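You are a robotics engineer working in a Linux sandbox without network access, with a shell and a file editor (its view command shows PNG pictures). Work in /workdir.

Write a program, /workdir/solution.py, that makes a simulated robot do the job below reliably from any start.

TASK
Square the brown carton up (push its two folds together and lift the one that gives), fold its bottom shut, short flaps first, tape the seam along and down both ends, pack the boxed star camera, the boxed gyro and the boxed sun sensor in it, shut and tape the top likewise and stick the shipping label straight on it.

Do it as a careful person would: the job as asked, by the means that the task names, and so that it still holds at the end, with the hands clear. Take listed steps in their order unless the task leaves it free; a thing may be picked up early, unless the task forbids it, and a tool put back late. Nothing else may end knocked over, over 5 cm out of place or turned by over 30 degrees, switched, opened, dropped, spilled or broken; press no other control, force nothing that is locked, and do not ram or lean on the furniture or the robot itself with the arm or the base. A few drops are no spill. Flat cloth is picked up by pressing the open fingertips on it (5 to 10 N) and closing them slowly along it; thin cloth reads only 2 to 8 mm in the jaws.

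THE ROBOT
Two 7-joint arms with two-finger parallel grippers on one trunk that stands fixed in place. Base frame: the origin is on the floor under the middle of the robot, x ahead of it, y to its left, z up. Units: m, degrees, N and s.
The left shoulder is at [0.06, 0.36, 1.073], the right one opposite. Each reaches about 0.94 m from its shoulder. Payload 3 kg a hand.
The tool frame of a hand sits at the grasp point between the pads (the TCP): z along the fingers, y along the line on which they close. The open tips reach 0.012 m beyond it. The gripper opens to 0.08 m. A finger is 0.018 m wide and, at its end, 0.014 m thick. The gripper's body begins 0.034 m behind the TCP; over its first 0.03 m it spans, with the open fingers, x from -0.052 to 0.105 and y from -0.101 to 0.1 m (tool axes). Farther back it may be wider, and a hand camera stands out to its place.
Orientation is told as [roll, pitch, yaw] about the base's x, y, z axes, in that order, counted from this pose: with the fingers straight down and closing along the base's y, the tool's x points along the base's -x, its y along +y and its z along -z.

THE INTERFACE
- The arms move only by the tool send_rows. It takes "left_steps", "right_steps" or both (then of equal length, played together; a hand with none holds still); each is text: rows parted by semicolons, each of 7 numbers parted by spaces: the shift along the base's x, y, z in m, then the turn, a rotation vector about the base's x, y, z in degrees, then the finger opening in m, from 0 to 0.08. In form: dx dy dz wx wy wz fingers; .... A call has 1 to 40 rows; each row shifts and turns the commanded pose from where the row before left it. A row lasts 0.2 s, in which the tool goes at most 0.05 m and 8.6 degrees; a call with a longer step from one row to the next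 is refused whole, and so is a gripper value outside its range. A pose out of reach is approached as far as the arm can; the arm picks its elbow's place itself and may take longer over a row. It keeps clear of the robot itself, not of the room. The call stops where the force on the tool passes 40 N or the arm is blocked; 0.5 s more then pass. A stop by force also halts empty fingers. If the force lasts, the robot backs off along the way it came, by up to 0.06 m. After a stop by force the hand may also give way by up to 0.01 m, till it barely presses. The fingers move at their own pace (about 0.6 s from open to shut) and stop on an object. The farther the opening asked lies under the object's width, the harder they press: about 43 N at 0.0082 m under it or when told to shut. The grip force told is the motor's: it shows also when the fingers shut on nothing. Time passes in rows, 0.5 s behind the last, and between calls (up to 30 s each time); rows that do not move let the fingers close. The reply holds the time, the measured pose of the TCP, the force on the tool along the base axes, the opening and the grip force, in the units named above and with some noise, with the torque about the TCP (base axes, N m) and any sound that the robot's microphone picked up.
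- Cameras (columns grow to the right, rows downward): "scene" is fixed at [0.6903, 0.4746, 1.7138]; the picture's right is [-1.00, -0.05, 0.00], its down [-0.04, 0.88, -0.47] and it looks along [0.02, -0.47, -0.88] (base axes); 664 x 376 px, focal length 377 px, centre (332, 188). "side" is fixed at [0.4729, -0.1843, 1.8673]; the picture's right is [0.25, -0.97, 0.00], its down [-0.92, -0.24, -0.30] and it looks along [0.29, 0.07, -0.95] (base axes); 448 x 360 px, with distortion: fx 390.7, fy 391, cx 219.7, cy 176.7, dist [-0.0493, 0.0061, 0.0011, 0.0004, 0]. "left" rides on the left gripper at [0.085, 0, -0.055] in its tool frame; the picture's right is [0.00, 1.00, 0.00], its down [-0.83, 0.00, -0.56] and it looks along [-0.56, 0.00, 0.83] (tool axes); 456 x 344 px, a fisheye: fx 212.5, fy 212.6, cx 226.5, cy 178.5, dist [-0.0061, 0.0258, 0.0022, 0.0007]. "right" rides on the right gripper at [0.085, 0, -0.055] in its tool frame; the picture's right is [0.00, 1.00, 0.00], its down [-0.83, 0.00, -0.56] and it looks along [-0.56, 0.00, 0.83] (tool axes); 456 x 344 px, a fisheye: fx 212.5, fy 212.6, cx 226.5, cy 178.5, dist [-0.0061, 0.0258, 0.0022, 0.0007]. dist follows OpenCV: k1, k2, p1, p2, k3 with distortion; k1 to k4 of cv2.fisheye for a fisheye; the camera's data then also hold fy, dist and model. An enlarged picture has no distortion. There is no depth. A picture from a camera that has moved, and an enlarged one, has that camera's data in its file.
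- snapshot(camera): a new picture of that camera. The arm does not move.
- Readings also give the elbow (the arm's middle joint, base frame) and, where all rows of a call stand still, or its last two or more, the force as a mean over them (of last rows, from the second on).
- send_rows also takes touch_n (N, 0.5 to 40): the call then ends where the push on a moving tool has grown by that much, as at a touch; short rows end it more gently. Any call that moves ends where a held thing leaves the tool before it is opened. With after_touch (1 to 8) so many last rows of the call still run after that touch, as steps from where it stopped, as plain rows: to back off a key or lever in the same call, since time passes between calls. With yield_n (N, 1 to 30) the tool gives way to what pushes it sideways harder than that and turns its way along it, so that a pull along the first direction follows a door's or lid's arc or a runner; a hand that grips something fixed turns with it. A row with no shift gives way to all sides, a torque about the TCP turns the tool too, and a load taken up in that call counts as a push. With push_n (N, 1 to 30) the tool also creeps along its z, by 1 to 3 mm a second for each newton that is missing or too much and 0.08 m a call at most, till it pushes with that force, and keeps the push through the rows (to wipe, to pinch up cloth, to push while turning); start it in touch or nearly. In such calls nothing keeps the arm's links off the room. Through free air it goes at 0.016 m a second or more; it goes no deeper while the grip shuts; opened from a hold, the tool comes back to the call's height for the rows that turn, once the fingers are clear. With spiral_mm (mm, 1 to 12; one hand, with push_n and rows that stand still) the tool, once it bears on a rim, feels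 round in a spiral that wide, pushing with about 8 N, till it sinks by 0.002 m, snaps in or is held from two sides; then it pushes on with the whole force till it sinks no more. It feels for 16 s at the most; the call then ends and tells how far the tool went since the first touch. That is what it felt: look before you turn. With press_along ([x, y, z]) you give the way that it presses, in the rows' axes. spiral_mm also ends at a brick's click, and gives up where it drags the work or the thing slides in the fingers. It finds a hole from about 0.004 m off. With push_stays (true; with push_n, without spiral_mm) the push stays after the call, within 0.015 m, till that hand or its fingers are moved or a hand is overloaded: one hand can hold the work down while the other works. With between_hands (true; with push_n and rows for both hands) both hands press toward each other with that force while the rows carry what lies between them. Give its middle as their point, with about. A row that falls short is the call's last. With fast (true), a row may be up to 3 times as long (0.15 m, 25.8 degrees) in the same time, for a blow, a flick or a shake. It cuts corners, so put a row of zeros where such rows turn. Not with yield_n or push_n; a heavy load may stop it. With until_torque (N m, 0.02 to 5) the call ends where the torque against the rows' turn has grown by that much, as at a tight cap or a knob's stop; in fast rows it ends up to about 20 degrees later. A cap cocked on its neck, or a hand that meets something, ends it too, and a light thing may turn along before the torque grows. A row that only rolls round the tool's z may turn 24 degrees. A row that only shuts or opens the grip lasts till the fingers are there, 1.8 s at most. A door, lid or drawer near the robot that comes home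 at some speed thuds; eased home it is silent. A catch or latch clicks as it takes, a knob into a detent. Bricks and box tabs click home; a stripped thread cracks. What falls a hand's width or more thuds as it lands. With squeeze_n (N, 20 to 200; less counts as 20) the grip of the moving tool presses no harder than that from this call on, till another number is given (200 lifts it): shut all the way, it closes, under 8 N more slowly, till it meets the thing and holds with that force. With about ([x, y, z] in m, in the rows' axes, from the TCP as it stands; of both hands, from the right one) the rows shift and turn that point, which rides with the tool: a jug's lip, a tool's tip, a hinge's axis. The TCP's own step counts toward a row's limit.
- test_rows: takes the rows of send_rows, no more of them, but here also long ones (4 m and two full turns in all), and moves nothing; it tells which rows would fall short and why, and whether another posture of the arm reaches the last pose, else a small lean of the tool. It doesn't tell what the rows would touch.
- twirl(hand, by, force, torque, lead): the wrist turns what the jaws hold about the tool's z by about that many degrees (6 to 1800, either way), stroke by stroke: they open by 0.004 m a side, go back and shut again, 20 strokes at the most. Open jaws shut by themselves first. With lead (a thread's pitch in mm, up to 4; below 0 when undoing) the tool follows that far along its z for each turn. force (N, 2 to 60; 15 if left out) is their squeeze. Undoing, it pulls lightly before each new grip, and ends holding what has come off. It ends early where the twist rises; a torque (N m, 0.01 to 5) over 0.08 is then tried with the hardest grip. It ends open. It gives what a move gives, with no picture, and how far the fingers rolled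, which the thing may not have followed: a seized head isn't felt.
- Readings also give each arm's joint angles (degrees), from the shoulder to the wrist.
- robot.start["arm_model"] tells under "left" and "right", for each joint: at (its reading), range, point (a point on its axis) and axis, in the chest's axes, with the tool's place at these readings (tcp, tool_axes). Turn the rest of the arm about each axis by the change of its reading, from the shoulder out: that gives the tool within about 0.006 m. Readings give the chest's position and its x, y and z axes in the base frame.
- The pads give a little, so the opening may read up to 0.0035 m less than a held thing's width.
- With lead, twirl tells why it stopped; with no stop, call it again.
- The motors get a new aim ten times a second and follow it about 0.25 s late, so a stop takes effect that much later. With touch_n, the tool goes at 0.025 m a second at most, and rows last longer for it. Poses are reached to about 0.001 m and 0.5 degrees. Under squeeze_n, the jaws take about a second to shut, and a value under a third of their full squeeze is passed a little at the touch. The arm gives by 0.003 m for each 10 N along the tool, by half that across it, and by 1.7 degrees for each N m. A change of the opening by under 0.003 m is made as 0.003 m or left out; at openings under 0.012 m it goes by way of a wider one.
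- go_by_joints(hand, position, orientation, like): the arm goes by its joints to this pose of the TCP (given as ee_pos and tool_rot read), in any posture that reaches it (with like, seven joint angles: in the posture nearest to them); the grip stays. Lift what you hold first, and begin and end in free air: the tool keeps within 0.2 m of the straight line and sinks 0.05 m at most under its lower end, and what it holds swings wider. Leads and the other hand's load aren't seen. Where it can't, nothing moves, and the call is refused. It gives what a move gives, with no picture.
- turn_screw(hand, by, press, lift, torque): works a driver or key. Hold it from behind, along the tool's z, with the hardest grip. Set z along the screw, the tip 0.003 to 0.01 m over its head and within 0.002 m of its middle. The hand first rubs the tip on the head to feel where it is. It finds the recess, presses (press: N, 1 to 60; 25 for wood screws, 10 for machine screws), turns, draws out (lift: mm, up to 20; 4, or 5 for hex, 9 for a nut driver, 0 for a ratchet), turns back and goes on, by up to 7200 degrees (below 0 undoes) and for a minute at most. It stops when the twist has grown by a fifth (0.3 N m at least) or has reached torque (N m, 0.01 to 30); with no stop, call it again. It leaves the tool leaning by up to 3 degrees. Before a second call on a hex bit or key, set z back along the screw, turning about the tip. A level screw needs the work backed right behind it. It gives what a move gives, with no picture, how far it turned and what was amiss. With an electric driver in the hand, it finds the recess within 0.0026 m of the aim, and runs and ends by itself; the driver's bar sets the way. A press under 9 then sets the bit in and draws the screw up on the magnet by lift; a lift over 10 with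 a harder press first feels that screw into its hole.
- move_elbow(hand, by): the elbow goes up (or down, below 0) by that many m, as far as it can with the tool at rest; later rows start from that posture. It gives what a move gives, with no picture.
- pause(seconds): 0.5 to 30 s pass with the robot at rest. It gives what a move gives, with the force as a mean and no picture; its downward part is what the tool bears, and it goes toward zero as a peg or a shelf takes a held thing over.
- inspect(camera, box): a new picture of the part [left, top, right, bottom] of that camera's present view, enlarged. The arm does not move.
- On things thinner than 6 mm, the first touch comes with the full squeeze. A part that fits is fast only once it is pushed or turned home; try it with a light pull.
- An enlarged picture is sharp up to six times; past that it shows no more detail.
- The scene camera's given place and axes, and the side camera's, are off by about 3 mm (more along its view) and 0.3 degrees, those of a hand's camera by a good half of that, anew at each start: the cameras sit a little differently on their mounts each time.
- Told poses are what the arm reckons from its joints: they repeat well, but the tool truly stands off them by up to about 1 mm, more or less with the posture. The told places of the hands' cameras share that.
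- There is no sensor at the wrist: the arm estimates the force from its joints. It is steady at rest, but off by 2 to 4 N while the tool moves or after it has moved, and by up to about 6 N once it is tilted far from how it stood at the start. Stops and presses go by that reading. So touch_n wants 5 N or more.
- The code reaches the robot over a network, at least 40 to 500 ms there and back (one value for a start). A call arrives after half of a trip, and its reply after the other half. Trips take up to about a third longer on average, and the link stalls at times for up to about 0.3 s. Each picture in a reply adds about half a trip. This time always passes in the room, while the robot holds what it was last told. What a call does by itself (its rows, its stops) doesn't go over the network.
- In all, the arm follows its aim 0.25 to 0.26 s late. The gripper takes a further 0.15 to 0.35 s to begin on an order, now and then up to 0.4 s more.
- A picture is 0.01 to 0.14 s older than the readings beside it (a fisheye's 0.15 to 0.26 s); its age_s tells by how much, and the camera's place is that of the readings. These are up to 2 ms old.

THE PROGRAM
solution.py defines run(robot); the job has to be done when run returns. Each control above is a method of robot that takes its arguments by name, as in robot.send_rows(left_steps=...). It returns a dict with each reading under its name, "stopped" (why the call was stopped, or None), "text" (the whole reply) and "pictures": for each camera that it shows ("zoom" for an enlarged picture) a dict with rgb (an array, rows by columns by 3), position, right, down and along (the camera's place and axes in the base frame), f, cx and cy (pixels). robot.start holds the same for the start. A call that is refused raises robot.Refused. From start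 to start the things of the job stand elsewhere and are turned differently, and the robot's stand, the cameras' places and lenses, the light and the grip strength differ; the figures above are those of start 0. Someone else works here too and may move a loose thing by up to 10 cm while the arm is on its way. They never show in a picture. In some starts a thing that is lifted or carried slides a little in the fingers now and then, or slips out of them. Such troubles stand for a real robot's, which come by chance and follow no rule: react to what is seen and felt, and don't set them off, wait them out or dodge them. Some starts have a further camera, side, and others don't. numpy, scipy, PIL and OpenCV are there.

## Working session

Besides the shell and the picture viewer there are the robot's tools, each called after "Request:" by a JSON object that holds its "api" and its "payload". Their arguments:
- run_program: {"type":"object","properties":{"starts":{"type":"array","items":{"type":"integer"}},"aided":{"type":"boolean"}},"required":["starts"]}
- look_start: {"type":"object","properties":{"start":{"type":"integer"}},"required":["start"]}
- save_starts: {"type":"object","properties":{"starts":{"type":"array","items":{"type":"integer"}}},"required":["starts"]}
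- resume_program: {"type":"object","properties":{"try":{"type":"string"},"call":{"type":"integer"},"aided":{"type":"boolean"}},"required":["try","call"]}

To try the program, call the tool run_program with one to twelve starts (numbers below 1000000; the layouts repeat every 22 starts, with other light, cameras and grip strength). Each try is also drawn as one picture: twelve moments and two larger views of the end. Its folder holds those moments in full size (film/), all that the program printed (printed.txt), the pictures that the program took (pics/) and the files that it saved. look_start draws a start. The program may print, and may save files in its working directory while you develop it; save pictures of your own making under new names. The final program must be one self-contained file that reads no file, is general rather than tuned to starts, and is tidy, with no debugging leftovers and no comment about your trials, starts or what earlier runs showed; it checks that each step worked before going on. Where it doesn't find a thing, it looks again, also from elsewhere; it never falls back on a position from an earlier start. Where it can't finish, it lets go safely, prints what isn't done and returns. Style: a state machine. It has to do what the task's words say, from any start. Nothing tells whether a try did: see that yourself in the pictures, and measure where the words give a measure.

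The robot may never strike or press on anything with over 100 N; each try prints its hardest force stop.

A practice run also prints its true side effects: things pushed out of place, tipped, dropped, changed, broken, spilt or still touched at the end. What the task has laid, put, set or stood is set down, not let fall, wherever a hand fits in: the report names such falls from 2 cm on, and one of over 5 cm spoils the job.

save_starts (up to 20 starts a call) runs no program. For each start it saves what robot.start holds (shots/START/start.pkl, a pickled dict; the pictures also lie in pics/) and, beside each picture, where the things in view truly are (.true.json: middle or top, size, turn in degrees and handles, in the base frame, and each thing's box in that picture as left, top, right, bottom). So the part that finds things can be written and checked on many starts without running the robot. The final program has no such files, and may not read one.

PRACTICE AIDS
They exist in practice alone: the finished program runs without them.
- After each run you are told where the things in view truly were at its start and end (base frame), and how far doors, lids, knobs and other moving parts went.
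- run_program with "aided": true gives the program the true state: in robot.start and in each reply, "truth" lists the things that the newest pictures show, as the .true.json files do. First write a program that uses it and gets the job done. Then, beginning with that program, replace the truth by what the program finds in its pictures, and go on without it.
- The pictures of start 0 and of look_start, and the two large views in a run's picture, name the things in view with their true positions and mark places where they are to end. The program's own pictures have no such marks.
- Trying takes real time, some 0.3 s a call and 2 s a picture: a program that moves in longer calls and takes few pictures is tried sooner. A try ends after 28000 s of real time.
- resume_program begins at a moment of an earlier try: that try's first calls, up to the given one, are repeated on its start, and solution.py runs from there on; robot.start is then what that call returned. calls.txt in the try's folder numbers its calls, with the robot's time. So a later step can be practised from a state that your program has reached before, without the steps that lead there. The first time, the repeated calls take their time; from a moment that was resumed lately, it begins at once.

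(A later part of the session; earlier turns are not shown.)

```bash
cd /workdir && cat src/2_vision.py src/3_things.py
```

```text
# ---------------------------------------------------------------- seeing

def ramp(x, middle, width):
    return np.clip((x - middle) / width + 0.5, 0, 1)


class Picture:
    """One picture of a hand camera, with a map from 0 to 1 for each colour of interest."""

    def __init__(self, data, hidden, white=None):
        self.rgb = cv2.GaussianBlur(np.asarray(data["rgb"], np.float32), (0, 0), 0.6)
        self.eye = np.array(data["position"], float)
        self.axes = nearest_rotation(np.column_stack([data["right"], data["down"], data["along"]]))
        self.focal, self.centre = vec(data["f"], data.get("fy", data["f"])), vec(data["cx"], data["cy"])
        self.fisheye = data.get("model") == "fisheye"
        self.dist = np.array(data["dist"], float) if data.get("dist") is not None else np.zeros(5)
        self.hidden = hidden
        self.white = self.table_colour() if white is None else white
        self.maps = self.colour_maps()

    def project(self, points):
        """Pixel places of points, with the pixels' middles at whole numbers."""
        x, y, z = np.moveaxis((points - self.eye) @ self.axes, -1, 0)
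        k, r = self.dist, np.hypot(x, y) + 1e-12
        if self.fisheye:
            t = np.arctan2(r, z)
            scale = t * (1 + k[0] * t ** 2 + k[1] * t ** 4 + k[2] * t ** 6 + k[3] * t ** 8) / r
        else:
            z = z.clip(1e-3)
            scale = (1 + k[0] * (r / z) ** 2 + k[1] * (r / z) ** 4) / z
        return np.stack([x * scale, y * scale], -1) * self.focal + self.centre - 0.5

    def sample(self, image, points):
        """The image's values at a grid of points, zero outside the picture."""
        uv = self.project(points).astype(np.float32)
        return cv2.remap(image, uv[..., 0], uv[..., 1], cv2.INTER_LINEAR)

    def table_colour(self):
        colours = self.sample(self.rgb, table_grid(0.55, 0.88, -0.55, 0.55, 0.01)).reshape(-1, 3)
        plain = (colours.max(1) > 60) & (colours.min(1) > 0.7 * colours.max(1))
        return np.median(colours[plain], axis=0)

    def colour_maps(self):
        r, g, b = np.moveaxis((self.rgb + 2) / (self.white + 2), -1, 0)
        greenness, warmth = (2 * g - r - b) / (r + g + b), (r - b) / (r + b)
        lit = (self.rgb.max(2) > 12).astype(np.float32)
        maps = {"red": ramp(-greenness, 0.135, 0.1) * (warmth > 0.08),
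                "green": ramp(greenness, 0.11, 0.08) * (g > r) * (g > b),
                "yellow": ramp(greenness, 0.075, 0.05) * (r >= g) * (warmth > 0.12),
                "blue": ramp(-warmth, 0.21, 0.1) * (b > g)}
        vivid = cv2.dilate(np.max(list(maps.values()), axis=0).astype(np.float32), np.ones((3, 3)))
        maps["card"] = ramp(warmth, 0.12, 0.08) * (1 - vivid)
        maps["dark"] = ramp(-(r + g + b) / 3, -0.62, 0.2) * ramp(-warmth, -0.03, 0.06) * (1 - vivid)
        maps["paper"] = 1 - ramp(warmth, 0.11, 0.08) * (1 - maps["red"])
        maps = {name: (m * lit).astype(np.float32) for name, m in maps.items()}
        for name in ("green", "yellow", "blue"):
            maps[name] = filled(maps[name])
        maps["vivid"] = np.max([maps[name] for name in ("red", "green", "yellow", "blue")], axis=0)
        maps["lit"], maps["warmth"] = cv2.erode(lit, np.ones((5, 5))), warmth.astype(np.float32)
        return maps

    def spots(self, colour, height, least_area, most_area=1.0, hidden=()):
        """Places of the colour's patches over the table, taken to lie at this height, the largest first."""
        step = 0.004
        grid = table_grid(0.46, 1.1, -0.72, 0.66, step) + UP * height
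        patches = (self.sample(self.maps[colour], grid) > 0.5) & ~hits(self.eye, grid, [*self.hidden, *hidden])
        _, _, stats, middles = cv2.connectedComponentsWithStats(patches.astype(np.uint8))
        areas = stats[1:, cv2.CC_STAT_AREA] * step ** 2
        return [grid[int(middles[1 + i, 1]), int(middles[1 + i, 0]), :2] for i in np.argsort(-areas)
                if least_area <= areas[i] <= most_area]


def table_grid(x0, x1, y0, y1, step):
    x, y = np.meshgrid(np.arange(x0, x1, step), np.arange(y0, y1, step))
    return np.stack([x, y, np.full_like(x, TABLE)], -1)


def filled(colour_map):
    """The map with each patch filled out to its convex outline, so that a box's white sticker counts too."""
    patches = cv2.morphologyEx((colour_map > 0.5).astype(np.uint8), cv2.MORPH_CLOSE, np.ones((3, 3)))
    inside = np.zeros_like(patches)
    for outline in cv2.findContours(patches, cv2.RETR_EXTERNAL, cv2.CHAIN_APPROX_SIMPLE)[0]:
        cv2.fillConvexPoly(inside, cv2.convexHull(outline), 1)
    return np.maximum(colour_map, cv2.erode(inside, np.ones((3, 3))))


def hits(eye, points, blocks, margin=0.003):
    """Whether the rays from the eye through the points meet any of the blocks."""
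    hit = np.zeros(points.shape[:-1], bool)
    rays = (points - eye).astype(np.float32)
    for b in blocks:
        origin, per = (eye - b.centre) @ b.R, 1 / (rays @ b.R.astype(np.float32) + 1e-9)
        middle, span = -origin.astype(np.float32) * per, (b.half + margin).astype(np.float32) * np.abs(per)
        enter, leave = middle - span, middle + span
        enter = np.maximum(np.maximum(enter[..., 0], enter[..., 1]), enter[..., 2])
        hit |= np.minimum(np.minimum(leave[..., 0], leave[..., 1]), leave[..., 2]) > np.maximum(enter, 0)
    return hit


class Window:
    """The part of a picture round a thing, as a pinhole view that scores outlines drawn into it.

    A pixel scores +1 for a colour that it has, -1 for one that it lacks, and 0 where something else is in the way.
    """

    SIZE = 240

    def __init__(self, picture, middle, radius, colours, hidden, decoys):
        distance = np.linalg.norm(middle - picture.eye)
        self.eye, self.axes = picture.eye, axes_from((middle - picture.eye) / distance, picture.axes[:, 1] + 1e-3)
        reach = min(radius / np.sqrt(max(distance ** 2 - radius ** 2, 1e-6)), 1.5)
        self.focal = self.SIZE / 2 / reach
        self.pixel = distance / self.focal
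        u, v = np.meshgrid(*[np.arange(self.SIZE) - self.SIZE / 2] * 2)
        points = self.eye + np.stack([u, v, np.full_like(u, self.focal)], -1) @ self.axes.T * self.pixel

        def covered(blocks):
            coarse = hits(self.eye, points[::2, ::2], blocks).astype(np.uint8)
            return cv2.resize(cv2.dilate(coarse, np.ones((2, 2))), u.shape, interpolation=cv2.INTER_NEAREST) > 0

        known = (picture.sample(picture.maps["lit"], points) > 0.9) & ~covered(picture.hidden + hidden)
        vivid, decoy = picture.sample(picture.maps["vivid"], points), covered(decoys)
        self.scores = {}
        for colour in colours:
            has = picture.sample(picture.maps[colour], points)
            score = (2 * has - 1) * known * (1 - (vivid - has).clip(0))
            score[decoy] = score[decoy].clip(None, 0)
            self.scores[colour] = cv2.GaussianBlur(score.astype(np.float32), (0, 0), 1.0)

    def masks(self, parts):
        """Where each colour shows when the convex parts are painted in their order."""
        seen = (np.vstack([points for _, points in parts]) - self.eye) @ self.axes
        uv = (seen[:, :2] / seen[:, 2:].clip(0.01) * self.focal + self.SIZE / 2).clip(-2000, 2000)
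        uv, first = np.rint(uv * 16).astype(np.int32), 0
        canvas, numbers = np.zeros((self.SIZE, self.SIZE), np.uint8), {c: i + 1 for i, c in enumerate(self.scores)}
        for colour, points in parts:
            cv2.fillConvexPoly(canvas, cv2.convexHull(uv[first:first + len(points)]), numbers.get(colour, 0), shift=4)
            first += len(points)
        return {colour: canvas == number for colour, number in numbers.items()}

    def score(self, parts):
        return sum(self.scores[c][mask].sum() for c, mask in self.masks(parts).items()) * self.pixel ** 2

    def agreement(self, parts):
        """Areas that agree with the outline, that disagree in and just round it, and of the whole outline."""
        right = wrong = whole = 0
        for colour, mask in self.masks(parts).items():
            score = self.scores[colour]
            around = (cv2.dilate(mask.astype(np.uint8), np.ones((21, 21))) > 0) & ~mask
            right += score[mask].clip(0).sum()
            wrong += score[around].clip(0).sum() - score[mask].clip(None, 0).sum()
            whole += mask.sum()
        return vec(right, wrong, whole) * self.pixel ** 2


Fit = namedtuple("Fit", "x match seen")


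def climb(value, x, steps, halvings):
    """Pattern search for the greatest value near x."""
    x, steps = np.array(x, float), np.array(steps, float)
    best = value(x)
    for _ in range(halvings):
        for _ in range(12):
            before = x
            for move in np.diag(steps)[steps > 0]:
                for trial in (x + move, x - move):
                    if (v := value(trial)) > best:
                        x, best = trial, v
                        break
            if x is before:
                break
            if (v := value(2 * x - before)) > best:
                x, best = 2 * x - before, v
        steps = steps / 2
    return best, x


def fit(pictures, shape, guesses, steps, hidden=(), decoys=(), roam=0.04):
    """The parameters with which shape(x), a list of coloured convex parts, best explains the pictures."""
    def windows(xs, margin):
        parts = [part for x in xs for part in shape(x)]
        points = np.vstack([p for _, p in parts])
        middle = (points.min(0) + points.max(0)) / 2
        radius = np.linalg.norm(points - middle, axis=1).max() + margin
        colours = sorted({c for c, _ in parts if c})
        return [Window(p, middle, radius, colours, list(hidden), list(decoys)) for p in pictures]

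    def valuer(views, guess):
        def value(x):
            parts = shape(x)
            return sum(w.score(parts) for w in views) - 3e-6 * np.abs((x - guess)[free] / steps[free]).sum()
        return value

    guesses, steps = np.array(guesses, float), np.array(steps, float)
    free = steps > 0
    views = windows(guesses, roam)
    x = max((climb(valuer(views, g), g, steps, 3) for g in guesses), key=lambda found: found[0])[1]
    views = windows([x], 0.015)
    x = climb(valuer(views, x), x, steps / 4, 5)[1]
    areas = np.array([w.agreement(shape(x)) for w in views])
    right, wrong, _ = areas.sum(0)
    return Fit(x, right / (right + wrong + 1e-9), (areas[:, 0] / (areas[:, 2] + 1e-9)).max())



# ---------------------------------------------------------------- the things on the table

Box = namedtuple("Box", "colour size")
BOXES = {"gyro": Box("blue", vec(0.075, 0.052, 0.04)), "sun sensor": Box("yellow", vec(0.07, 0.045, 0.032)),
         "star camera": Box("green", vec(0.095, 0.052, 0.042))}
HALF_LENGTH, HALF_WIDTH, CARD, FLAP = 0.11, 0.075, 0.0035, 0.075
HALF_TUBE = 0.1265
RIM = {"bottom": TABLE + 0.1735, "top": TABLE + 0.0995}
FEEDER_TOP = TABLE + 0.075
GUN_HUB = vec(0.036, 0.0085, 0)
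LOOSE_THINGS = ("tape gun", "label feeder", *BOXES)
CIRCLE = np.array([vec(cos(a), sin(a), 0) for a in range(0, 360, 15)])


def placed(x, height=TABLE):
    """Origin and axes of a thing whose parameters begin with x, y and turn."""
    return vec(x[0], x[1], height), rot_z(x[2])


def box_blocks(name, x):
    size = BOXES[name].size
    return [block(*placed(x, x[3]), size * (-0.5, -0.5, 0), size * (0.5, 0.5, 1))]


def box_shape(name, x):
    return [(BOXES[name].colour, corners(box_blocks(name, x)[0]))]


def gun_blocks(x):
    return [block(*placed(x), (-0.153, -0.028, 0.013), (-0.026, -0.006, 0.045)),
            block(*placed(x), (-0.002, -0.046, 0), (0.074, 0.063, 0.056)),
            block(*placed(x), (-0.018, -0.03, 0), (0.09, 0.047, 0.056)),
            block(*placed(x), (-0.04, -0.063, 0), (0.154, -0.005, 0.056))]


def gun_shape(x):
    origin, M = placed(x)
    hub = origin + M @ GUN_HUB
    roll = np.vstack([hub + CIRCLE * 0.054 + UP * z for z in (0.005, 0.053)])
    return [("red", corners(gun_blocks(x)[0])), (None, roll), ("red", hub + CIRCLE * 0.037 + UP * 0.056)]


def label_parts(origin, M, colour=None):
    """The label, with its barcode end toward -x of these axes."""
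    return [(colour, corners(block(origin, M, (-0.057, -0.038, 0), (0.057, 0.038, 0)))),
            ("red", corners(block(origin, M, (-0.0115, -0.0335, 0), (0.0045, 0.0335, 0))))]


def feeder_blocks(x):
    return [block(*placed(x), (-0.03, -0.06, 0), (0.085, 0.06, 0.074)),
            block(*placed(x), (-0.057, -0.038, 0.07), (0, 0.038, 0.075))]


def feeder_shape(x):
    return [("dark", corners(feeder_blocks(x)[0]))] + label_parts(*placed(x, FEEDER_TOP))


def leaflet_plane(x):
    origin, M = placed(x, TABLE + 0.133)
    return origin, M @ rot_y(36)


def leaflet_blocks(x):
    return [block(*leaflet_plane(x), (-0.005, -0.21, -0.165), (0.01, 0.21, 0.165))]


def leaflet_shape(x):
    return [("card", corners(block(*leaflet_plane(x), (0, low, -0.148), (0, high, -0.078))))
            for low, high in ((0.06, 0.145), (-0.153, -0.052))]


def tube_ring(x):
    """The four folds of the carton lying on a long wall (middle x[:2]), opened from flat by the angle x[3]."""
    origin, M = placed(x)
    half = M[:, 1] * (HALF_LENGTH + CARD * sin(x[3]))
    rise = 2 * HALF_WIDTH * (UP * sin(x[3]) - M[:, 1] * cos(x[3])) + UP * 2 * CARD
    return np.array([origin - half, origin + half, origin + half + rise, origin - half + rise])


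def tube_shape(x):
    ring, along = tube_ring(x), rot_z(x[2])[:, 0] * HALF_TUBE
    return [("card", np.vstack([ring[[i - 1, i]] + along, ring[[i - 1, i]] - along])) for i in range(4)]


def tube_blocks(x):
    origin, M = placed(x)
    ring = (tube_ring(x) - origin) @ M
    return [block(origin, M, ring.min(0) - (HALF_TUBE, 0, 0), ring.max(0) + (HALF_TUBE, 0, 0))]


def on_end_blocks(x):
    """The carton standing on a short wall (walls' middle x[:2]), its open end toward -x of its axes."""
    return [block(*placed(x), (-HALF_TUBE, -HALF_WIDTH - CARD, 0), (0.058, HALF_WIDTH + CARD, 2 * (HALF_LENGTH + CARD)))]


def on_end_shape(x):
    return [("card", corners(on_end_blocks(x)[0]))]


def standing_shape(end, x):
    """The carton with this end up. x: middle, turn, shear, and how far the short and the long flaps lean in.

    The seam runs along y of its axes; of each pair of flaps, the one on the positive side comes first.
    """
    rim, M = placed(x, RIM[end])
    seam, across = M[:, 1], rot_z(x[2] + x[3])[:, 0]
    ring = np.array([i * (HALF_LENGTH + CARD) * seam + j * (HALF_WIDTH + CARD) * across for i in (-1, 1) for j in (-1, 1)])
    parts = [np.vstack([ring + rim + UP * CARD, ring + placed(x)[0]])]
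    for lean, side in zip(x[4:6], (1, -1)):
        edge = rim + side * (HALF_LENGTH + CARD / 2) * seam + np.outer((-1, 1), across * HALF_WIDTH)
        parts.append(np.vstack([edge, edge + FLAP * (UP * cos(lean) - side * seam * sin(lean))]))
    for lean, side in zip(x[6:8], (1, -1)):
        edge = rim + UP * CARD + side * (HALF_WIDTH + CARD / 2) * across + np.outer((-1, 1), seam * HALF_LENGTH)
        parts.append(np.vstack([edge, edge + FLAP * (UP * cos(lean) - side * M[:, 0] * sin(lean))]))
    return [("card", points) for points in parts]


def standing_blocks(end, x):
    origin, M = placed(x)
    parts = [(points - origin) @ M for _, points in standing_shape(end, x)]
    return [block(origin, M, points.min(0), points.max(0)) for points in parts]


Model = namedtuple("Model", "shape blocks steps")
MODELS = {"tape gun": Model(gun_shape, gun_blocks, (0.01, 0.01, 6)),
          "label feeder": Model(feeder_shape, feeder_blocks, (0.008, 0.008, 8)),
          "leaflet": Model(leaflet_shape, leaflet_blocks, (0.01, 0.02, 5)),
          **{name: Model(partial(box_shape, name), partial(box_blocks, name), (0.01, 0.01, 15, 0)) for name in BOXES},
          "flat": Model(tube_shape, tube_blocks, (0.015, 0.015, 6, 0)),
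          "lying": Model(tube_shape, tube_blocks, (0.01, 0.01, 4, 8)),
          "on end": Model(on_end_shape, on_end_blocks, (0.01, 0.01, 4)),
          **{end: Model(partial(standing_shape, end), partial(standing_blocks, end), (0.008, 0.008, 4, 2, 12, 12, 12, 12))
             for end in RIM}}


def first_guesses(name, pictures, hidden):
    """For each place where the thing's colour shows, some parameters to start a fit from."""
    def spots(colour, height, *areas):
        return distinct([spot for p in pictures for spot in p.spots(colour, height, *areas, hidden=hidden)[:3]])

    if name in BOXES:
        colour, size = BOXES[name]
        return [[(*spot, turn, TABLE) for turn in (0, 45, 90, 135)] for spot in spots(colour, size[2] * 0.8, 6e-4)]
    if name == "tape gun":
        return [[(*(spot - rot_z(turn)[:2] @ GUN_HUB), turn) for turn in range(-180, 180, 30)]
                for spot in spots("red", 0.05, 2.5e-3)]
    if name == "label feeder":
        return [[(*spot, turn) for turn in range(-180, 180, 45)] for spot in spots("red", FEEDER_TOP - TABLE, 3e-4, 2e-3)]
    if name == "leaflet":
        return [[(*(spot + (0.067, side)), 0)] for spot in spots("card", 0.04, 2e-3, 0.012) for side in (0.1, -0.1)]
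    return [[(*(spot + 0.075 * rot_z(turn)[:2, 1]), turn, 2) for turn in (0, -30, 30)] for spot in spots("card", 0.01, 0.03)]


def find(name, pictures, hidden=(), decoys=(), near=None):
    """Parameters of the thing, or of the carton in this form, from a fit near a place or anywhere; None if unseen."""
    groups = first_guesses(name, pictures, hidden) if near is None else [near]
    fits = [fit(pictures, MODELS[name].shape, guesses, MODELS[name].steps, hidden, decoys) for guesses in groups]
    if name == "leaflet":
        return best_fit([f for f in fits if abs(f.x[2]) < 40], 0.5, 0.2)
    return best_fit(fits, 0.7 if name in LOOSE_THINGS else 0.9)


def distinct(spots, apart=0.04):
    kept = []
    for spot in spots:
        if all(np.linalg.norm(spot - other) > apart for other in kept):
            kept.append(spot)
    return kept


def best_fit(fits, match, seen=0.4):
    """Parameters of the best of the fits that explain the pictures well enough, or None."""
    good = [f for f in fits if f.match > match and f.seen > seen]
    return max(good, key=lambda f: f.match * f.seen).x if good else None


def taped_shares(pictures, top, M):
    """How much of the far end, the seam and the near end looks warmer than the card beside it, as tape does."""
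    across, seam = M[:, 0], M[:, 1]
    ends = [(top + seam * side * (HALF_LENGTH + CARD) - np.outer(np.linspace(0.01, 0.04, 12), UP), seam * side)
            for side in (-1, 1)]
    shares = []
    for line, normal in (ends[0], (top + np.outer(np.linspace(-0.1, 0.1, 40), seam), UP), ends[1]):
        taped = np.zeros(len(line), bool)
        for p in pictures:
            if unit(p.eye - line[0]) @ normal > 0.2:
                warmth = p.sample(p.maps["warmth"], line + across * vec(-0.055, 0.055, -0.01, 0.01)[:, None, None])
                taped |= warmth[2:].min(0) > warmth[:2].mean(0) + 0.06
        shares.append(taped.mean())
    return shares
```

```bash
cd /workdir && cat src/4_body.py src/5_paths.py
```

```text
# ---------------------------------------------------------------- moving

def solo(hand, *poses):
    return [{hand: pose} for pose in poses]


def both_shifted(step, up=0.0, outward=0.0):
    return {hand: shifted(pose, UP * up + LEFT * SIDE[hand] * outward) for hand, pose in step.items()}


class Body:
    """The robot. A step of a move gives a pose for one hand or for both."""

    ROW_TIME = 0.2
    SAFE_HEIGHT = 1.07

    def __init__(self, robot):
        self.robot, self.readings = robot, dict(robot.start)
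        self.arms = {hand: Arm(robot.start, hand) for hand in HANDS}
        self.aim = {hand: gripping(self.pose(hand), OPEN) for hand in HANDS}
        self.load = {hand: np.empty((0, 3)) for hand in HANDS}
        self.white = {}

    def pose(self, hand):
        turn = Rotation.from_euler("xyz", self.readings[hand + "_tool_rot"], degrees=True).as_matrix()
        return Pose(vec(*self.readings[hand + "_ee_pos"]), turn @ FINGERS_DOWN, self.readings[hand + "_grip_width"])

    def joints(self, hand):
        return vec(*self.readings[hand + "_joint angles"])

    def force(self, hand):
        return vec(*self.readings[hand + "_force"])

    def blocks(self, hand):
        return hand_blocks(self.pose(hand)) + self.arms[hand].link_blocks(self.joints(hand))

    def wait(self, seconds):
        self.readings.update(self.robot.pause(seconds=seconds))

    def look(self, *hands):
        return [self.picture(hand, self.robot.snapshot(camera=hand)["pictures"][hand]) for hand in hands]

    def picture(self, hand, data):
        picture = Picture(data, hand_blocks(self.pose(hand), camera=False) + self.blocks(OTHER[hand]),
                          self.white.get(hand))
        self.white[hand] = picture.white
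        return picture

    def move(self, steps, speed=0.24, spin=42, dwell=0, touch=None):
        """Go straight from step to step. With touch, tell whether a push of that many newtons ended the move."""
        paths = {hand: [self.aim[hand]] for hand in HANDS if any(hand in step for step in steps)}
        for step in steps:
            ends = {hand: step.get(hand, path[-1]) for hand, path in paths.items()}
            n = max(strides(paths[h][-1], ends[h], speed * self.ROW_TIME, spin * self.ROW_TIME) for h in paths)
            for hand, path in paths.items():
                path += divided(path[-1], ends[hand], n)
        for path in paths.values():
            path += path[-1:] * dwell
        for first in range(0, len(path) - 1, 40):
            if self.send({hand: path[first:first + 41] for hand, path in paths.items()}, touch):
                return True
        return False

    def send(self, paths, touch):
        rows = {hand + "_steps": "; ".join(" ".join(f"{v:.5f}" for v in (*(b.p - a.p), *rot_vector(b.R @ a.R.T), b.grip))
                                           for a, b in zip(path, path[1:])) for hand, path in paths.items()}
        reply = self.robot.send_rows(**rows, **({"touch_n": touch} if touch else {}))
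        self.readings.update(reply)
        self.aim.update({hand: path[-1] for hand, path in paths.items()})
        short = any(np.linalg.norm(self.pose(hand).p - self.aim[hand].p) > 0.025 for hand in paths)
        if not reply["stopped"] and not short:
            return False
        self.aim = {hand: gripping(self.pose(hand), self.aim[hand].grip) for hand in HANDS}
        if touch and "as much as was asked" in (reply["stopped"] or ""):
            return True
        raise Trouble(reply["stopped"] or "a pose is out of reach")

    def set_grip(self, hand, grip):
        self.move(solo(hand, gripping(self.aim[hand], grip)), dwell=3)

    def go_by_joints(self, hand, pose, like):
        angles = Rotation.from_matrix(pose.R @ FINGERS_DOWN).as_euler("xyz", degrees=True)
        reply = self.robot.go_by_joints(hand=hand, position=pose.p.tolist(), orientation=angles.tolist(),
                                        like=[float(a) for a in like])
        self.readings.update(reply)
        arrived = not reply["stopped"] and strides(self.pose(hand), pose, 0.004, 2) == 1
        self.aim[hand] = gripping(pose if arrived else self.pose(hand), self.aim[hand].grip)
        if reply["stopped"]:
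            raise Trouble(reply["stopped"])

    def swept(self, hand, poses):
        return np.vstack([hand_points(poses)] + [pose.p + self.load[hand] @ pose.R.T for pose in poses])

    def route(self, hand, goal, obstacles):
        """Three poses that lead to the goal, as low as is clear of the obstacles."""
        start = self.aim[hand]
        needed = min(0.03, clearance(self.swept(hand, [start, goal]), obstacles)) - 0.004
        for height in (0, 0.92, 0.97, 1.02, 1.07, 1.12):
            route = [raised(start, height), raised(goal, height), goal]
            if clearance(self.swept(hand, densely([start, *route])), obstacles) >= needed:
                break
        return route

    def travel(self, goals, obstacles, like=None):
        """Bring the hands to their goals through free air, by the joints where rows would end in a poor posture."""
        routes = {}
        for hand, goal in goals.items():
            arm, route = self.arms[hand], self.route(hand, goal, obstacles)
            best = arm.posture(goal) if like is None else arm.inverse(goal, like, ease=0)
            if best is None:
                raise Trouble("a pose is out of reach")
            reached = arm.follow(self.joints(hand), route)
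            if reached is None or like is not None or arm.strain(reached) > arm.strain(best) + 2:
                self.change_posture(hand, goal, best)
                route = self.route(hand, goal, obstacles)
            routes[hand] = route
        self.move([{hand: route[i] for hand, route in routes.items()} for i in range(3)])

    def change_posture(self, hand, goal, posture):
        """High above the table, go by the joints to a pose from which rows lead to the goal in this posture."""
        def ways_aloft(pose, q):
            for outward in (0.25, 0.1, -1):
                x, y, z = pose.p
                aloft = Pose(vec(min(x, 0.72), SIDE[hand] * max(SIDE[hand] * y, outward), max(z, self.SAFE_HEIGHT)), *pose[1:])
                way = [raised(pose, 0.95), aloft]
                reached = self.arms[hand].follow(q, way)
                if reached is not None:
                    return way, reached
            return [raised(pose, 1.0)], q

        self.move(solo(hand, *ways_aloft(self.aim[hand], self.joints(hand))[0]))
        way, like = ways_aloft(goal, posture)
        self.go_by_joints(hand, way[-1], like)

    def keep_posture(self, hand, like=None):
        """Where the arm has drifted from its best posture, or from the one asked for, bring it back in place."""
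        arm, pose, q = self.arms[hand], self.aim[hand], self.joints(hand)
        best = arm.posture(pose) if like is None else arm.inverse(pose, like, ease=0)
        if best is not None and (arm.strain(q) > arm.strain(best) + 1.5 if like is None else np.abs(q - best).max() > 20):
            self.go_by_joints(hand, pose, best)


# ---------------------------------------------------------------- how the hands work the carton

WORK_X = 0.66
TAPE_X, TAPE_TURN = 0.643, 72
SHUT = 0.0075
FLOOR = TABLE + 0.005
LABEL_OFFSET = 0.03
GUN_GRIP = vec(-0.037, -0.0165, 0.029)
GUN_ROLLER = vec(-0.1795, -0.0335, 0)
TAPE_POSTURE = vec(-47, 54, 59, 88, 61, 52, 90)
PINCH_POSTURE = vec(1, 46, 4, 94, -116, 27, 43)

Packing = namedtuple("Packing", "long_grip lean overhang across floor")
PACKING = {"gyro": Packing(False, 28, 0.025, 0.013, 0.0), "sun sensor": Packing(True, 28, 0.0, 0.032, 0.0),
           "star camera": Packing(False, 12, 0.008, -0.012, BOXES["gyro"].size[2])}


def touching(point, normal, R, grip, finger=0):
    """Pose in which the fingertips, or only the one on the given side, touch a face at this point."""
    tip = point + normal * (0.009 * abs(normal @ R[:, 0]) + 0.007 * abs(finger * normal @ R[:, 1]))
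    return Pose(tip - R @ vec(0, finger * (grip / 2 + 0.007), 0.012), R, grip)


def back_at(point, R, grip, depth=0.012):
    """Pose with the fingers' side that faces away from the camera at the point."""
    return Pose(point - R @ vec(-0.009, 0, depth), R, grip)


Squaring = namedtuple("Squaring", "opening roll left_tilt right_tilt squeeze lift slid")
SLIDING = [Squaring(2, 0, -22, 22, -0.008, 0, 0), Squaring(2, 0, -22, 22, 0.002, 0, 0), Squaring(2, 0, -22, 22, 0.002, 0, 1),
           Squaring(2, 0, -22, 22, -0.004, 0, 1), Squaring(2, 0, 10, 10, -0.004, 0, 1), Squaring(2, 0, 10, 10, 0.01, 0, 1)]
OPENING = [Squaring(*stage, 1) for stage in (
    (2, 0, 10, 10, 0.01, 0), (10, 0, 10, 10, 0.01, 0), (30, 0, 10, 15, 0.005, 0), (55, 2, 14, 20, 0.002, 0),
    (90, 15, 28, 20, 0, 0.005), (115, 32, 33, 13, 0, 0.01), (134, 48, 36, 3, 0, 0.01))]
EASING = OPENING[-1:] + [Squaring(*stage, 1) for stage in (
    (115, 30, 35, 13, 0, 0.003), (100, 14, 36, 20, 0, 0), (90, 8, 33, 20, 0, 0), (85, 8, 30, 20, -0.02, 0))]


def squaring_step(x, work_y, stage):
    """The hands on the two folds of the carton that lay at x: it slides, opens, and rolls over its right edge."""
    origin, M = placed(x[:3] + (vec(WORK_X, work_y, 0) - x[:3]) * stage.slid)
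    left = M[:, 1]
    edge = origin + left * (0.1 * sin(stage.roll) ** 2 - HALF_LENGTH) + UP * (CARD + stage.lift)
    low = edge + 2 * HALF_LENGTH * (left * cos(stage.roll) + UP * sin(stage.roll))
    rise = stage.opening - stage.roll
    high = edge + 2 * HALF_WIDTH * (UP * sin(rise) - left * cos(rise)) + UP * CARD
    push = unit(high - low) * stage.squeeze
    return {"left": back_at(low + push, leaning(left, -stage.left_tilt), 0.04),
            "right": back_at(high - push, leaning(-left, stage.right_tilt), 0.04, 0.004)}


def squaring_steps(x, work_y, stages, parts=4):
    return [squaring_step(x, work_y, Squaring(*between))
            for a, b in zip(stages, stages[1:]) for between in np.linspace(a, b, parts + 1)[1:]]


Tipping = namedtuple("Tipping", "half start end turn roll height")


def tipping(form, x, work_y):
    """How both hands, pressing on two walls, turn the carton that is in this form a quarter away from the robot."""
    if form == "lying":
        ring = tube_ring(x)
        return Tipping(HALF_LENGTH + CARD, ring.mean(0), vec(WORK_X, work_y, TABLE + 0.1255), x[2], 35, TABLE + 0.16)
    if form == "bottom":
        return Tipping(HALF_WIDTH + CARD, placed(x, TABLE + 0.126)[0], vec(WORK_X + 0.01, work_y, TABLE + 0.1135),
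                       x[2] - 90, 30, TABLE + 0.185)
    origin, M = placed(x, TABLE + 0.1135)
    return Tipping(HALF_WIDTH + CARD, origin - M[:, 0] * 0.025, vec(WORK_X + 0.01, work_y, TABLE + 0.079), x[2], 35,
                   TABLE + 0.175)


def tipping_step(tip, share, gap, height=None, lift=0.0):
    middle = tip.start + (tip.end - tip.start) * share
    middle[2] = (height or middle[2]) + lift
    M = rot_z(tip.turn * (1 - share)) @ rot_y(90 * share - tip.roll)
    return {hand: back_at(middle + M[:, 1] * side * (tip.half + gap), M @ leaning(LEFT * side, -45), 0.03)
            for hand, side in SIDE.items()}


def short_flap_step(rim, M, angle, radius, tilt, gap=0.0):
    """Each hand's inner finger on the outside of a short flap that leans in by the angle."""
    step = {}
    for hand, side in SIDE.items():
        out = M[:, 1] * side
        normal = out * cos(angle) + UP * sin(angle)
        point = rim + out * HALF_LENGTH + (UP * cos(angle) - out * sin(angle)) * radius + normal * (CARD + gap)
        step[hand] = touching(point, normal, axes_from(-UP * cos(tilt) - out * sin(tilt), M[:, 1]), OPEN, -side)
    return step


def long_flap_step(rim, M, angle, radius, tilt, gap=0.0, inside=False):
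    """Each hand's fingertips on the outside or the inside of a long flap that leans in by the angle."""
    step = {}
    for hand, side in SIDE.items():
        out = M[:, 0] * side
        normal = (out * cos(angle) + UP * sin(angle)) * (-1 if inside else 1)
        point = rim + UP * 0.004 + out * HALF_WIDTH + (UP * cos(angle) - out * sin(angle)) * radius
        point += normal * (gap if inside else gap + CARD)
        step[hand] = touching(point, normal, leaning(out, -tilt), 0.06 if inside else OPEN)
    return step


def flap_pinch(rim, turn, short, angle, grip, back=0.0):
    """The fingers astride the middle of the short flap on the seam's positive end, or of the negative long flap."""
    out = rot_z(turn) @ (LEFT if short else -AHEAD)
    hinge = rim + (out * HALF_LENGTH if short else out * HALF_WIDTH + UP * 0.004)
    along, normal = UP * cos(angle) - out * sin(angle), out * cos(angle) + UP * sin(angle)
    return Pose(hinge + normal * CARD / 2 + along * (0.065 + back), axes_from(-along, normal), grip)


def gun_grip(x, grip):
    origin, M = placed(x)
    return Pose(origin + M @ GUN_GRIP, leaning(-M[:, 0]), grip)


def taping_pose(top, M, along, up, angle):
    """The gun's roller at this place on the seam's plane, with the gun's nose swung forward by the angle."""
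    nose, side = M[:, 1] * sin(angle) - UP * cos(angle), -M[:, 1] * cos(angle) - UP * sin(angle)
    R = np.column_stack([-nose, side, np.cross(-nose, side)])
    return Pose(top + M[:, 1] * along + UP * up - R @ GUN_ROLLER, R, 0.0)


def box_grip(name, x, toward, lean, overhang, grip=OPEN):
    """The fingers on a box's sides near its top, with its middle behind them by the overhang."""
    return Pose(placed(x, x[3] + BOXES[name].size[2] - 0.006)[0] + toward * overhang, leaning(toward, lean), grip)


def pinching(tip, ahead, pitch, grip):
    """The fingers one above the other, pointing ahead and down, with their tips at this place."""
    z = ahead * cos(pitch) - UP * sin(pitch)
    return Pose(tip - z * 0.012, axes_from(z, UP), grip)


def slipped(pose, slip):
    """Where the hand would be, had it gone along with a thing that slipped by (x, z, turn) between its pads."""
    return Pose(pose.p + pose.R @ vec(slip[0], 0, slip[1]), pose.R @ rot_y(slip[2]), pose.grip)


def making_up_for(pose, slip):
    R = pose.R @ rot_y(-slip[2])
    return Pose(pose.p - R @ vec(slip[0], 0, slip[1]), R, pose.grip)


def low_points(steps):
    points = hand_points([pose for step in steps for pose in step.values()])
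    return points[points[:, 2] < TABLE + 0.11]


def work_room(work_y):
    """Points that the hands and the carton pass close over the table while they work at this place."""
    x = vec(WORK_X, work_y, 0, 2)
    steps = squaring_steps(x, work_y, SLIDING[2:] + OPENING + EASING, 1)
    for tip in (tipping("lying", x + (0, 0, 0, 80), work_y), tipping("on end", x, work_y)):
        steps += [tipping_step(tip, share, gap) for share in (0, 1) for gap in (0, 0.02)]
    return np.vstack([low_points(steps), skin(tube_blocks(x)), turning_room(x)])


def turning_room(x):
    return np.vstack([placed(x)[0] + CIRCLE * radius + UP * 0.03 for radius in (0.03, 0.06, 0.09, 0.12, 0.145)])


def sliding_room(x, work_y):
    carton = [tube_blocks(x + (vec(WORK_X, work_y, 0, x[3]) - x) * share)[0] for share in (0, 0.5)]
    return np.vstack([low_points(squaring_steps(x, work_y, SLIDING[:3], 3) + [squaring_step(x, work_y, SLIDING[0])]),
                      skin(carton)])
```

```bash
cd /workdir && sed -n 1,320p src/6_job.py
```

```text
# ---------------------------------------------------------------- the job

Grasp = namedtuple("Grasp", "name hand pose parts reference")
BoxGrip = namedtuple("BoxGrip", "hand turn lean overhang")

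SURVEY_PLACES = [{"left": vec(0.67, 0.27, 1.1), "right": vec(0.67, -0.22, 1.1)},
                 {"left": vec(0.62, 0.45, 1.15), "right": vec(0.62, -0.45, 1.15)},
                 {"left": vec(0.72, 0.15, 1.12), "right": vec(0.72, -0.15, 1.12)}]
WATCH_EYES = [{"left": vec(-0.12, 0.3, 0.44), "right": vec(-0.12, -0.3, 0.44)},
              {"left": vec(0.04, 0.34, 0.42), "right": vec(0.04, -0.34, 0.42)}]
TAPE_EYES = {"left": vec(-0.24, 0.26, 0.22), "right": vec(0.22, -0.26, 0.22)}


def moved(a, b, period=360):
    return np.linalg.norm(a[:2] - b[:2]) > 0.012 or abs(wrap(a[2] - b[2], period)) > 8


class Job:
    """Each state is a method that returns the name of the next one; a state that fails is tried again."""

    ATTEMPTS = 4

    def __init__(self, robot):
        self.body = Body(robot)
        self.state, self.failures = "survey", 0
        self.places, self.packed = {}, {}
        self.form, self.carton = "flat", None
        self.gun_taken_from = []
        self.work_y = self.tape_y = self.grasp = None

    def run(self):
        while self.state != "done":
            self.step()

    def step(self):
        try:
            following = getattr(self, self.state)()
        except (Trouble, self.body.robot.Refused) as trouble:
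            print(f"{self.state}: {trouble}")
            self.state = "done"
        else:
            self.state, self.failures = following, 0

    # ------------------------------------------------------------ looking

    def blocks(self, *names):
        return [b for name in names if name in self.places for b in MODELS[name].blocks(self.places[name])]

    def carton_blocks(self):
        return [] if self.carton is None else MODELS[self.form].blocks(self.carton)

    def obstacles(self, *but):
        return self.blocks(*(name for name in self.places if name not in but)) + self.carton_blocks()

    def travel(self, goals, like=None):
        self.body.travel(goals, self.obstacles(), like)

    def look_from(self, goals):
        self.travel({hand: gripping(goal, self.body.aim[hand].grip) if self.grasp and self.grasp.hand == hand else goal
                     for hand, goal in goals.items()})
        for hand in goals:
            self.body.keep_posture(hand)
        return self.body.look(*goals)

    def in_front(self, name):
        """What may hide a loose thing. The flat carton is too low to."""
        return self.blocks(*(other for other in ("tape gun", "label feeder") if other != name)) + (
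            [] if self.form == "flat" else self.carton_blocks())

    def search(self, *names):
        """Look over the whole table for these things, from further places while one is missing."""
        missing = list(names)
        for places in SURVEY_PLACES:
            pictures = self.look_from({hand: Pose(place, FINGERS_DOWN, OPEN) for hand, place in places.items()})
            for name in list(missing):
                x = find(name, pictures, self.in_front(name) if name in LOOSE_THINGS else self.obstacles(name))
                if x is not None and name == "flat":
                    self.carton = x
                elif x is not None:
                    self.places[name] = x
                if x is not None:
                    missing.remove(name)
            if set(missing) <= {"leaflet"}:
                return
        raise Trouble("cannot find the " + " and the ".join(missing).replace("flat", "carton"))

    def still_there(self, name, pictures):
        """Fit a loose thing anew in close pictures; tell whether it was where it had been."""
        before = self.places[name]
        x = find(name, pictures, self.in_front(name), near=[before])
        if x is None:
            self.search(name)
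            return False
        self.places[name] = x
        return not moved(before, x, 180 if name in BOXES else 360)

    def fit_carton(self, pictures, form, x):
        nearby = [x + np.r_[shift, np.zeros(len(x) - 2)] for shift in itertools.product((-0.06, 0, 0.06), repeat=2)]
        for guesses in ([x], nearby):
            found = find(form, pictures, self.blocks("tape gun", "label feeder"), self.blocks("leaflet"), guesses)
            if found is not None:
                return found
        return None

    def see_carton(self, form=None, x=None):
        """Look at the carton, which should be in this form at x or as it was last seen, and note how it stands."""
        if form:
            self.form, self.carton = form, np.array(x, float)
        foot = placed(self.carton)[0]
        for eyes in WATCH_EYES:
            pictures = self.look_from({hand: looking(foot + eye, foot + UP * 0.1) for hand, eye in eyes.items()})
            found = self.fit_carton(pictures, self.form, self.carton)
            if found is not None:
                self.carton = found
                return pictures
        raise Trouble("the carton does not stand as it should")

    def rim(self, above=0.0):
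        return placed(self.carton, RIM[self.form] + above)

    # ------------------------------------------------------------ picking up and setting down

    def take(self, name, hand, pose, width):
        """Come down on a thing from above, grip it and lift it a little."""
        body = self.body
        body.move(solo(hand, shifted(pose, UP * 0.045)))
        body.move(solo(hand, pose), speed=0.08)
        body.set_grip(hand, 0.0)
        if abs(body.pose(hand).grip - width) > 0.005:
            raise Trouble(f"the fingers missed the {name}")
        x = self.places.pop(name)
        parts = [(colour, (points - pose.p) @ pose.R) for colour, points in MODELS[name].shape(x)]
        body.load[hand] = (skin(MODELS[name].blocks(x), 0.03) - pose.p) @ pose.R
        self.grasp = Grasp(name, hand, pose, parts, np.zeros(3))
        self.grasp = self.grasp._replace(reference=self.slip())
        body.move(solo(hand, shifted(body.aim[hand], UP * 0.025)), speed=0.08)

    def slip(self):
        """How the thing in the hand has shifted and turned between the pads since it was gripped."""
        grasp, pose = self.grasp, self.body.pose(self.grasp.hand)

        def shape(slip):
            held = slipped(pose, slip)
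            return [(colour, held.p + points @ held.R.T) for colour, points in grasp.parts]

        found = fit(self.body.look(grasp.hand), shape, [grasp.reference], (0.004, 0.004, 4), roam=0.02)
        if found.match < 0.7:
            raise Trouble(f"the {grasp.name} is not in the hand as it should be")
        return found.x - grasp.reference

    def set_down(self, pose, opening):
        """Lower the thing in the hand until it stands, which should be at this pose of the hand, and let go."""
        body, hand = self.body, self.grasp.hand
        body.move(solo(hand, shifted(pose, UP * 0.012, 0.0)), speed=0.1)
        body.move(solo(hand, shifted(pose, UP * -0.008, 0.0)), touch=6)
        if body.pose(hand).p[2] > pose.p[2] + 0.008:
            raise Trouble(f"the {self.grasp.name} has met something")
        body.set_grip(hand, opening)
        body.load[hand], self.grasp = np.empty((0, 3)), None

    def put_on_table(self, x, pose):
        name, hand = self.grasp[:2]
        self.travel({hand: shifted(pose, UP * 0.025, 0.0)})
        self.set_down(making_up_for(pose, self.slip()), pose.grip)
        self.places[name] = x
        self.body.move(solo(hand, shifted(self.body.aim[hand], UP * 0.09)), speed=0.15)

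    def take_gun(self):
        for _ in range(3):
            self.travel({"right": shifted(gun_grip(self.places["tape gun"], 0.05), vec(0.02, 0, 0.16))})
            if self.still_there("tape gun", self.body.look("right")):
                self.gun_taken_from.append(self.places["tape gun"])
                return self.take("tape gun", "right", gun_grip(self.places["tape gun"], 0.05), 0.022)
        raise Trouble("the tape gun keeps moving")

    def box_grip_pose(self, name, x, grip):
        return box_grip(name, x, rot_z(x[2] + grip.turn)[:, 0], grip.lean, grip.overhang)

    def grip_cost(self, name, x, grip, obstacles):
        """How awkward a grip on a box at x is, or None where the hand has no room or cannot reach."""
        pose, arm = self.box_grip_pose(name, x, grip), self.body.arms[grip.hand]
        way = [pose, shifted(pose, UP * 0.04), shifted(pose, UP * 0.09)]
        points = hand_points(way)
        room = min(clearance(points, obstacles), points[:, 2].min() - TABLE)
        q = arm.posture(pose) if room > 0.005 else None
        high = None if q is None else arm.follow(q, way)
        if high is None or min(q[3], high[3]) < 25 or clearance(skin(arm.link_blocks(q), 0.04), obstacles) < 0:
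            return None
        return arm.strain(q) + 200 * max(0, 0.015 - room)

    def best_grip(self, name, grips):
        x, obstacles = self.places[name], self.obstacles(name)
        costs = {grip: self.grip_cost(name, x, grip, obstacles) for grip in grips}
        return min((grip for grip in grips if costs[grip] is not None), key=costs.get, default=None)

    @staticmethod
    def packing_grips(name):
        way = PACKING[name]
        return [BoxGrip(hand, turn + 90 * way.long_grip, way.lean, way.overhang) for hand in HANDS for turn in (0, 180)]

    def moving_grips(self, name):
        turns = (0, 90, 180, 270) if PACKING[name].long_grip else (0, 180)
        hands = [hand for hand in HANDS if SIDE[hand] * self.places[name][1] > -0.1]
        return [BoxGrip(hand, turn, lean, 0.0) for hand in hands for turn in turns for lean in (0, 20, 40, -20, -35)]

    def take_box(self, name, grips):
        """Pick a box up by the best of the grips that grips(name) offers, and return that grip; None if none will do."""
        for _ in range(3):
            grip = self.best_grip(name, grips(name))
            if grip is None:
                return None
            self.travel({OTHER[grip.hand]: self.parked(OTHER[grip.hand])})
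            self.travel({grip.hand: shifted(self.box_grip_pose(name, self.places[name], grip), UP * 0.09)})
            if self.still_there(name, self.body.look(grip.hand)):
                width = BOXES[name].size[0 if grip.turn % 180 else 1]
                self.take(name, grip.hand, self.box_grip_pose(name, self.places[name], grip), width)
                return grip
        raise Trouble(f"the {name} keeps moving")

    def parked(self, hand):
        """The hand's present pose if that is high up on its own side, else one that is."""
        aim = self.body.aim[hand]
        if aim.p[2] > 1.04 and SIDE[hand] * aim.p[1] > 0.36:
            return aim
        return Pose(vec(0.55, SIDE[hand] * 0.42, 1.1), FINGERS_DOWN, OPEN)

    def move_box_aside(self, name, needed):
        """Set a box down where it is clear of the needed room and easy to pick up for packing."""
        grip = self.take_box(name, self.moving_grips)
        if grip is None:
            raise Trouble(f"there is no way to grip the {name}")
        self.put_box_down(grip, needed)

    def put_box_down(self, grip, needed):
        name, here = self.grasp.name, self.body.aim[grip.hand].p
        obstacles, options = self.obstacles(), []
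        for x, y in itertools.product(np.arange(0.58, 0.79, 0.04), np.arange(0.2, 0.59, 0.035)):
            spot = vec(x, y * SIDE[grip.hand], 0, TABLE)
            footprint = turning_room(spot)[:2 * len(CIRCLE)]
            room = min(clearance(footprint, obstacles) - 0.02, np.linalg.norm(needed - placed(spot)[0] - UP * 0.02, axis=1).min() - 0.07)
            options.append((min(room, 0.02) - 0.03 * np.linalg.norm(spot[:2] - here[:2]), spot))
        now = heading(self.body.aim[grip.hand].R[:, 0]) - grip.turn
        for _, spot in sorted(options, key=lambda option: -option[0])[:12]:
            for turn in sorted(range(0, 360, 45), key=lambda turn: abs(wrap(turn - now))):
                spot[2] = turn
                if self.grip_cost(name, spot, grip, obstacles) is not None and any(
                        (self.grip_cost(name, spot, later, obstacles) or 9) < 4 for later in self.packing_grips(name)):
                    return self.put_on_table(spot, self.box_grip_pose(name, spot, grip))
        raise Trouble(f"there is no room for the {name}")

    # ------------------------------------------------------------ states: getting ready

    def survey(self):
        self.search(*LOOSE_THINGS, "flat", "leaflet")
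        return "make_room"

    def choose_spots(self):
        """Where to work on the carton and where to tape it, clear of the feeder and of the gun's own place."""
        feeder, room = self.blocks("label feeder"), work_room(0)
        self.work_y = max(np.arange(-0.06, 0.021, 0.01),
                          key=lambda y: min(clearance(room + LEFT * y, feeder), 0.04) - 0.3 * max(0, -0.03 - y) + 0.05 * y)
        home = self.gun_places()[0]
        gun = np.vstack([hand_points([gun_grip(home, 0.05)]), skin(gun_blocks(home), 0.03)])

        def room_at(y):
            carton = standing_blocks("top", vec(TAPE_X, y, TAPE_TURN, 0, 90, 90, 90, 90))
            return min(clearance(gun, carton), clearance(skin(feeder), carton) - 0.08, 0.04) - 0.05 * abs(y + 0.03)

        self.tape_y = max(np.arange(-0.05, 0.031, 0.01), key=room_at)

    def needed_room(self):
        room = [work_room(self.work_y), turning_room((TAPE_X, self.tape_y, 0))]
        if self.form == "flat":
            room.append(sliding_room(self.carton, self.work_y))
        return np.vstack(room + [self.gun_room(x) for x in self.gun_places()])

    def gun_places(self):
        """Where the gun belongs and where it lies."""
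        return self.gun_taken_from[:1] + [self.places["tape gun"]]

    @staticmethod
    def gun_room(x):
        return np.vstack([skin(gun_blocks(x), 0.03), low_points(solo("right", gun_grip(x, 0.05)))])

    def gun_spot(self):
        """The nearest place for the gun that is out of the work's way, if possible without moving a box."""
        gun, arm = self.places["tape gun"], self.body.arms["right"]
        room = np.vstack([work_room(self.work_y), sliding_room(self.carton, self.work_y)])
        room = room[room[:, 1] < self.work_y - 0.1]
        if clearance(room, gun_blocks(gun)) > 0.008:
            return gun

        def cost(x):
            points = self.gun_room(x)
            return np.linalg.norm(x[:2] - gun[:2]) + sum(0.15 for name in BOXES if clearance(points, self.blocks(name)) < 0.012)

        spots = [vec(x, y, turn) for x in np.arange(0.68, 0.81, 0.03) for y in np.arange(-0.58, gun[1], 0.02)
                 for turn in {0, gun[2]}]
        for x in sorted(spots, key=cost):
            if clearance(room, gun_blocks(x)) > 0.02 and arm.posture(shifted(gun_grip(x, 0.05), UP * 0.16)) is not None:
                return x
        raise Trouble("there is no room to work")

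    def make_room(self):
        """Move one thing that is in the work's way: first the boxes, then the gun."""
        self.choose_spots()
        gun_spot = self.gun_spot()
        needed = np.vstack([self.needed_room(), self.gun_room(gun_spot)])
        work = np.vstack([work_room(self.work_y), sliding_room(self.carton, self.work_y), self.gun_room(gun_spot)])
        for name in BOXES:
            if clearance(work, self.blocks(name)) < 0.008:
                self.move_box_aside(name, needed)
                return "make_room"
        if gun_spot is self.places["tape gun"]:
            return "square_up"
        self.take_gun()
        self.put_on_table(gun_spot, gun_grip(gun_spot, 0.05))
        return "make_room"
```

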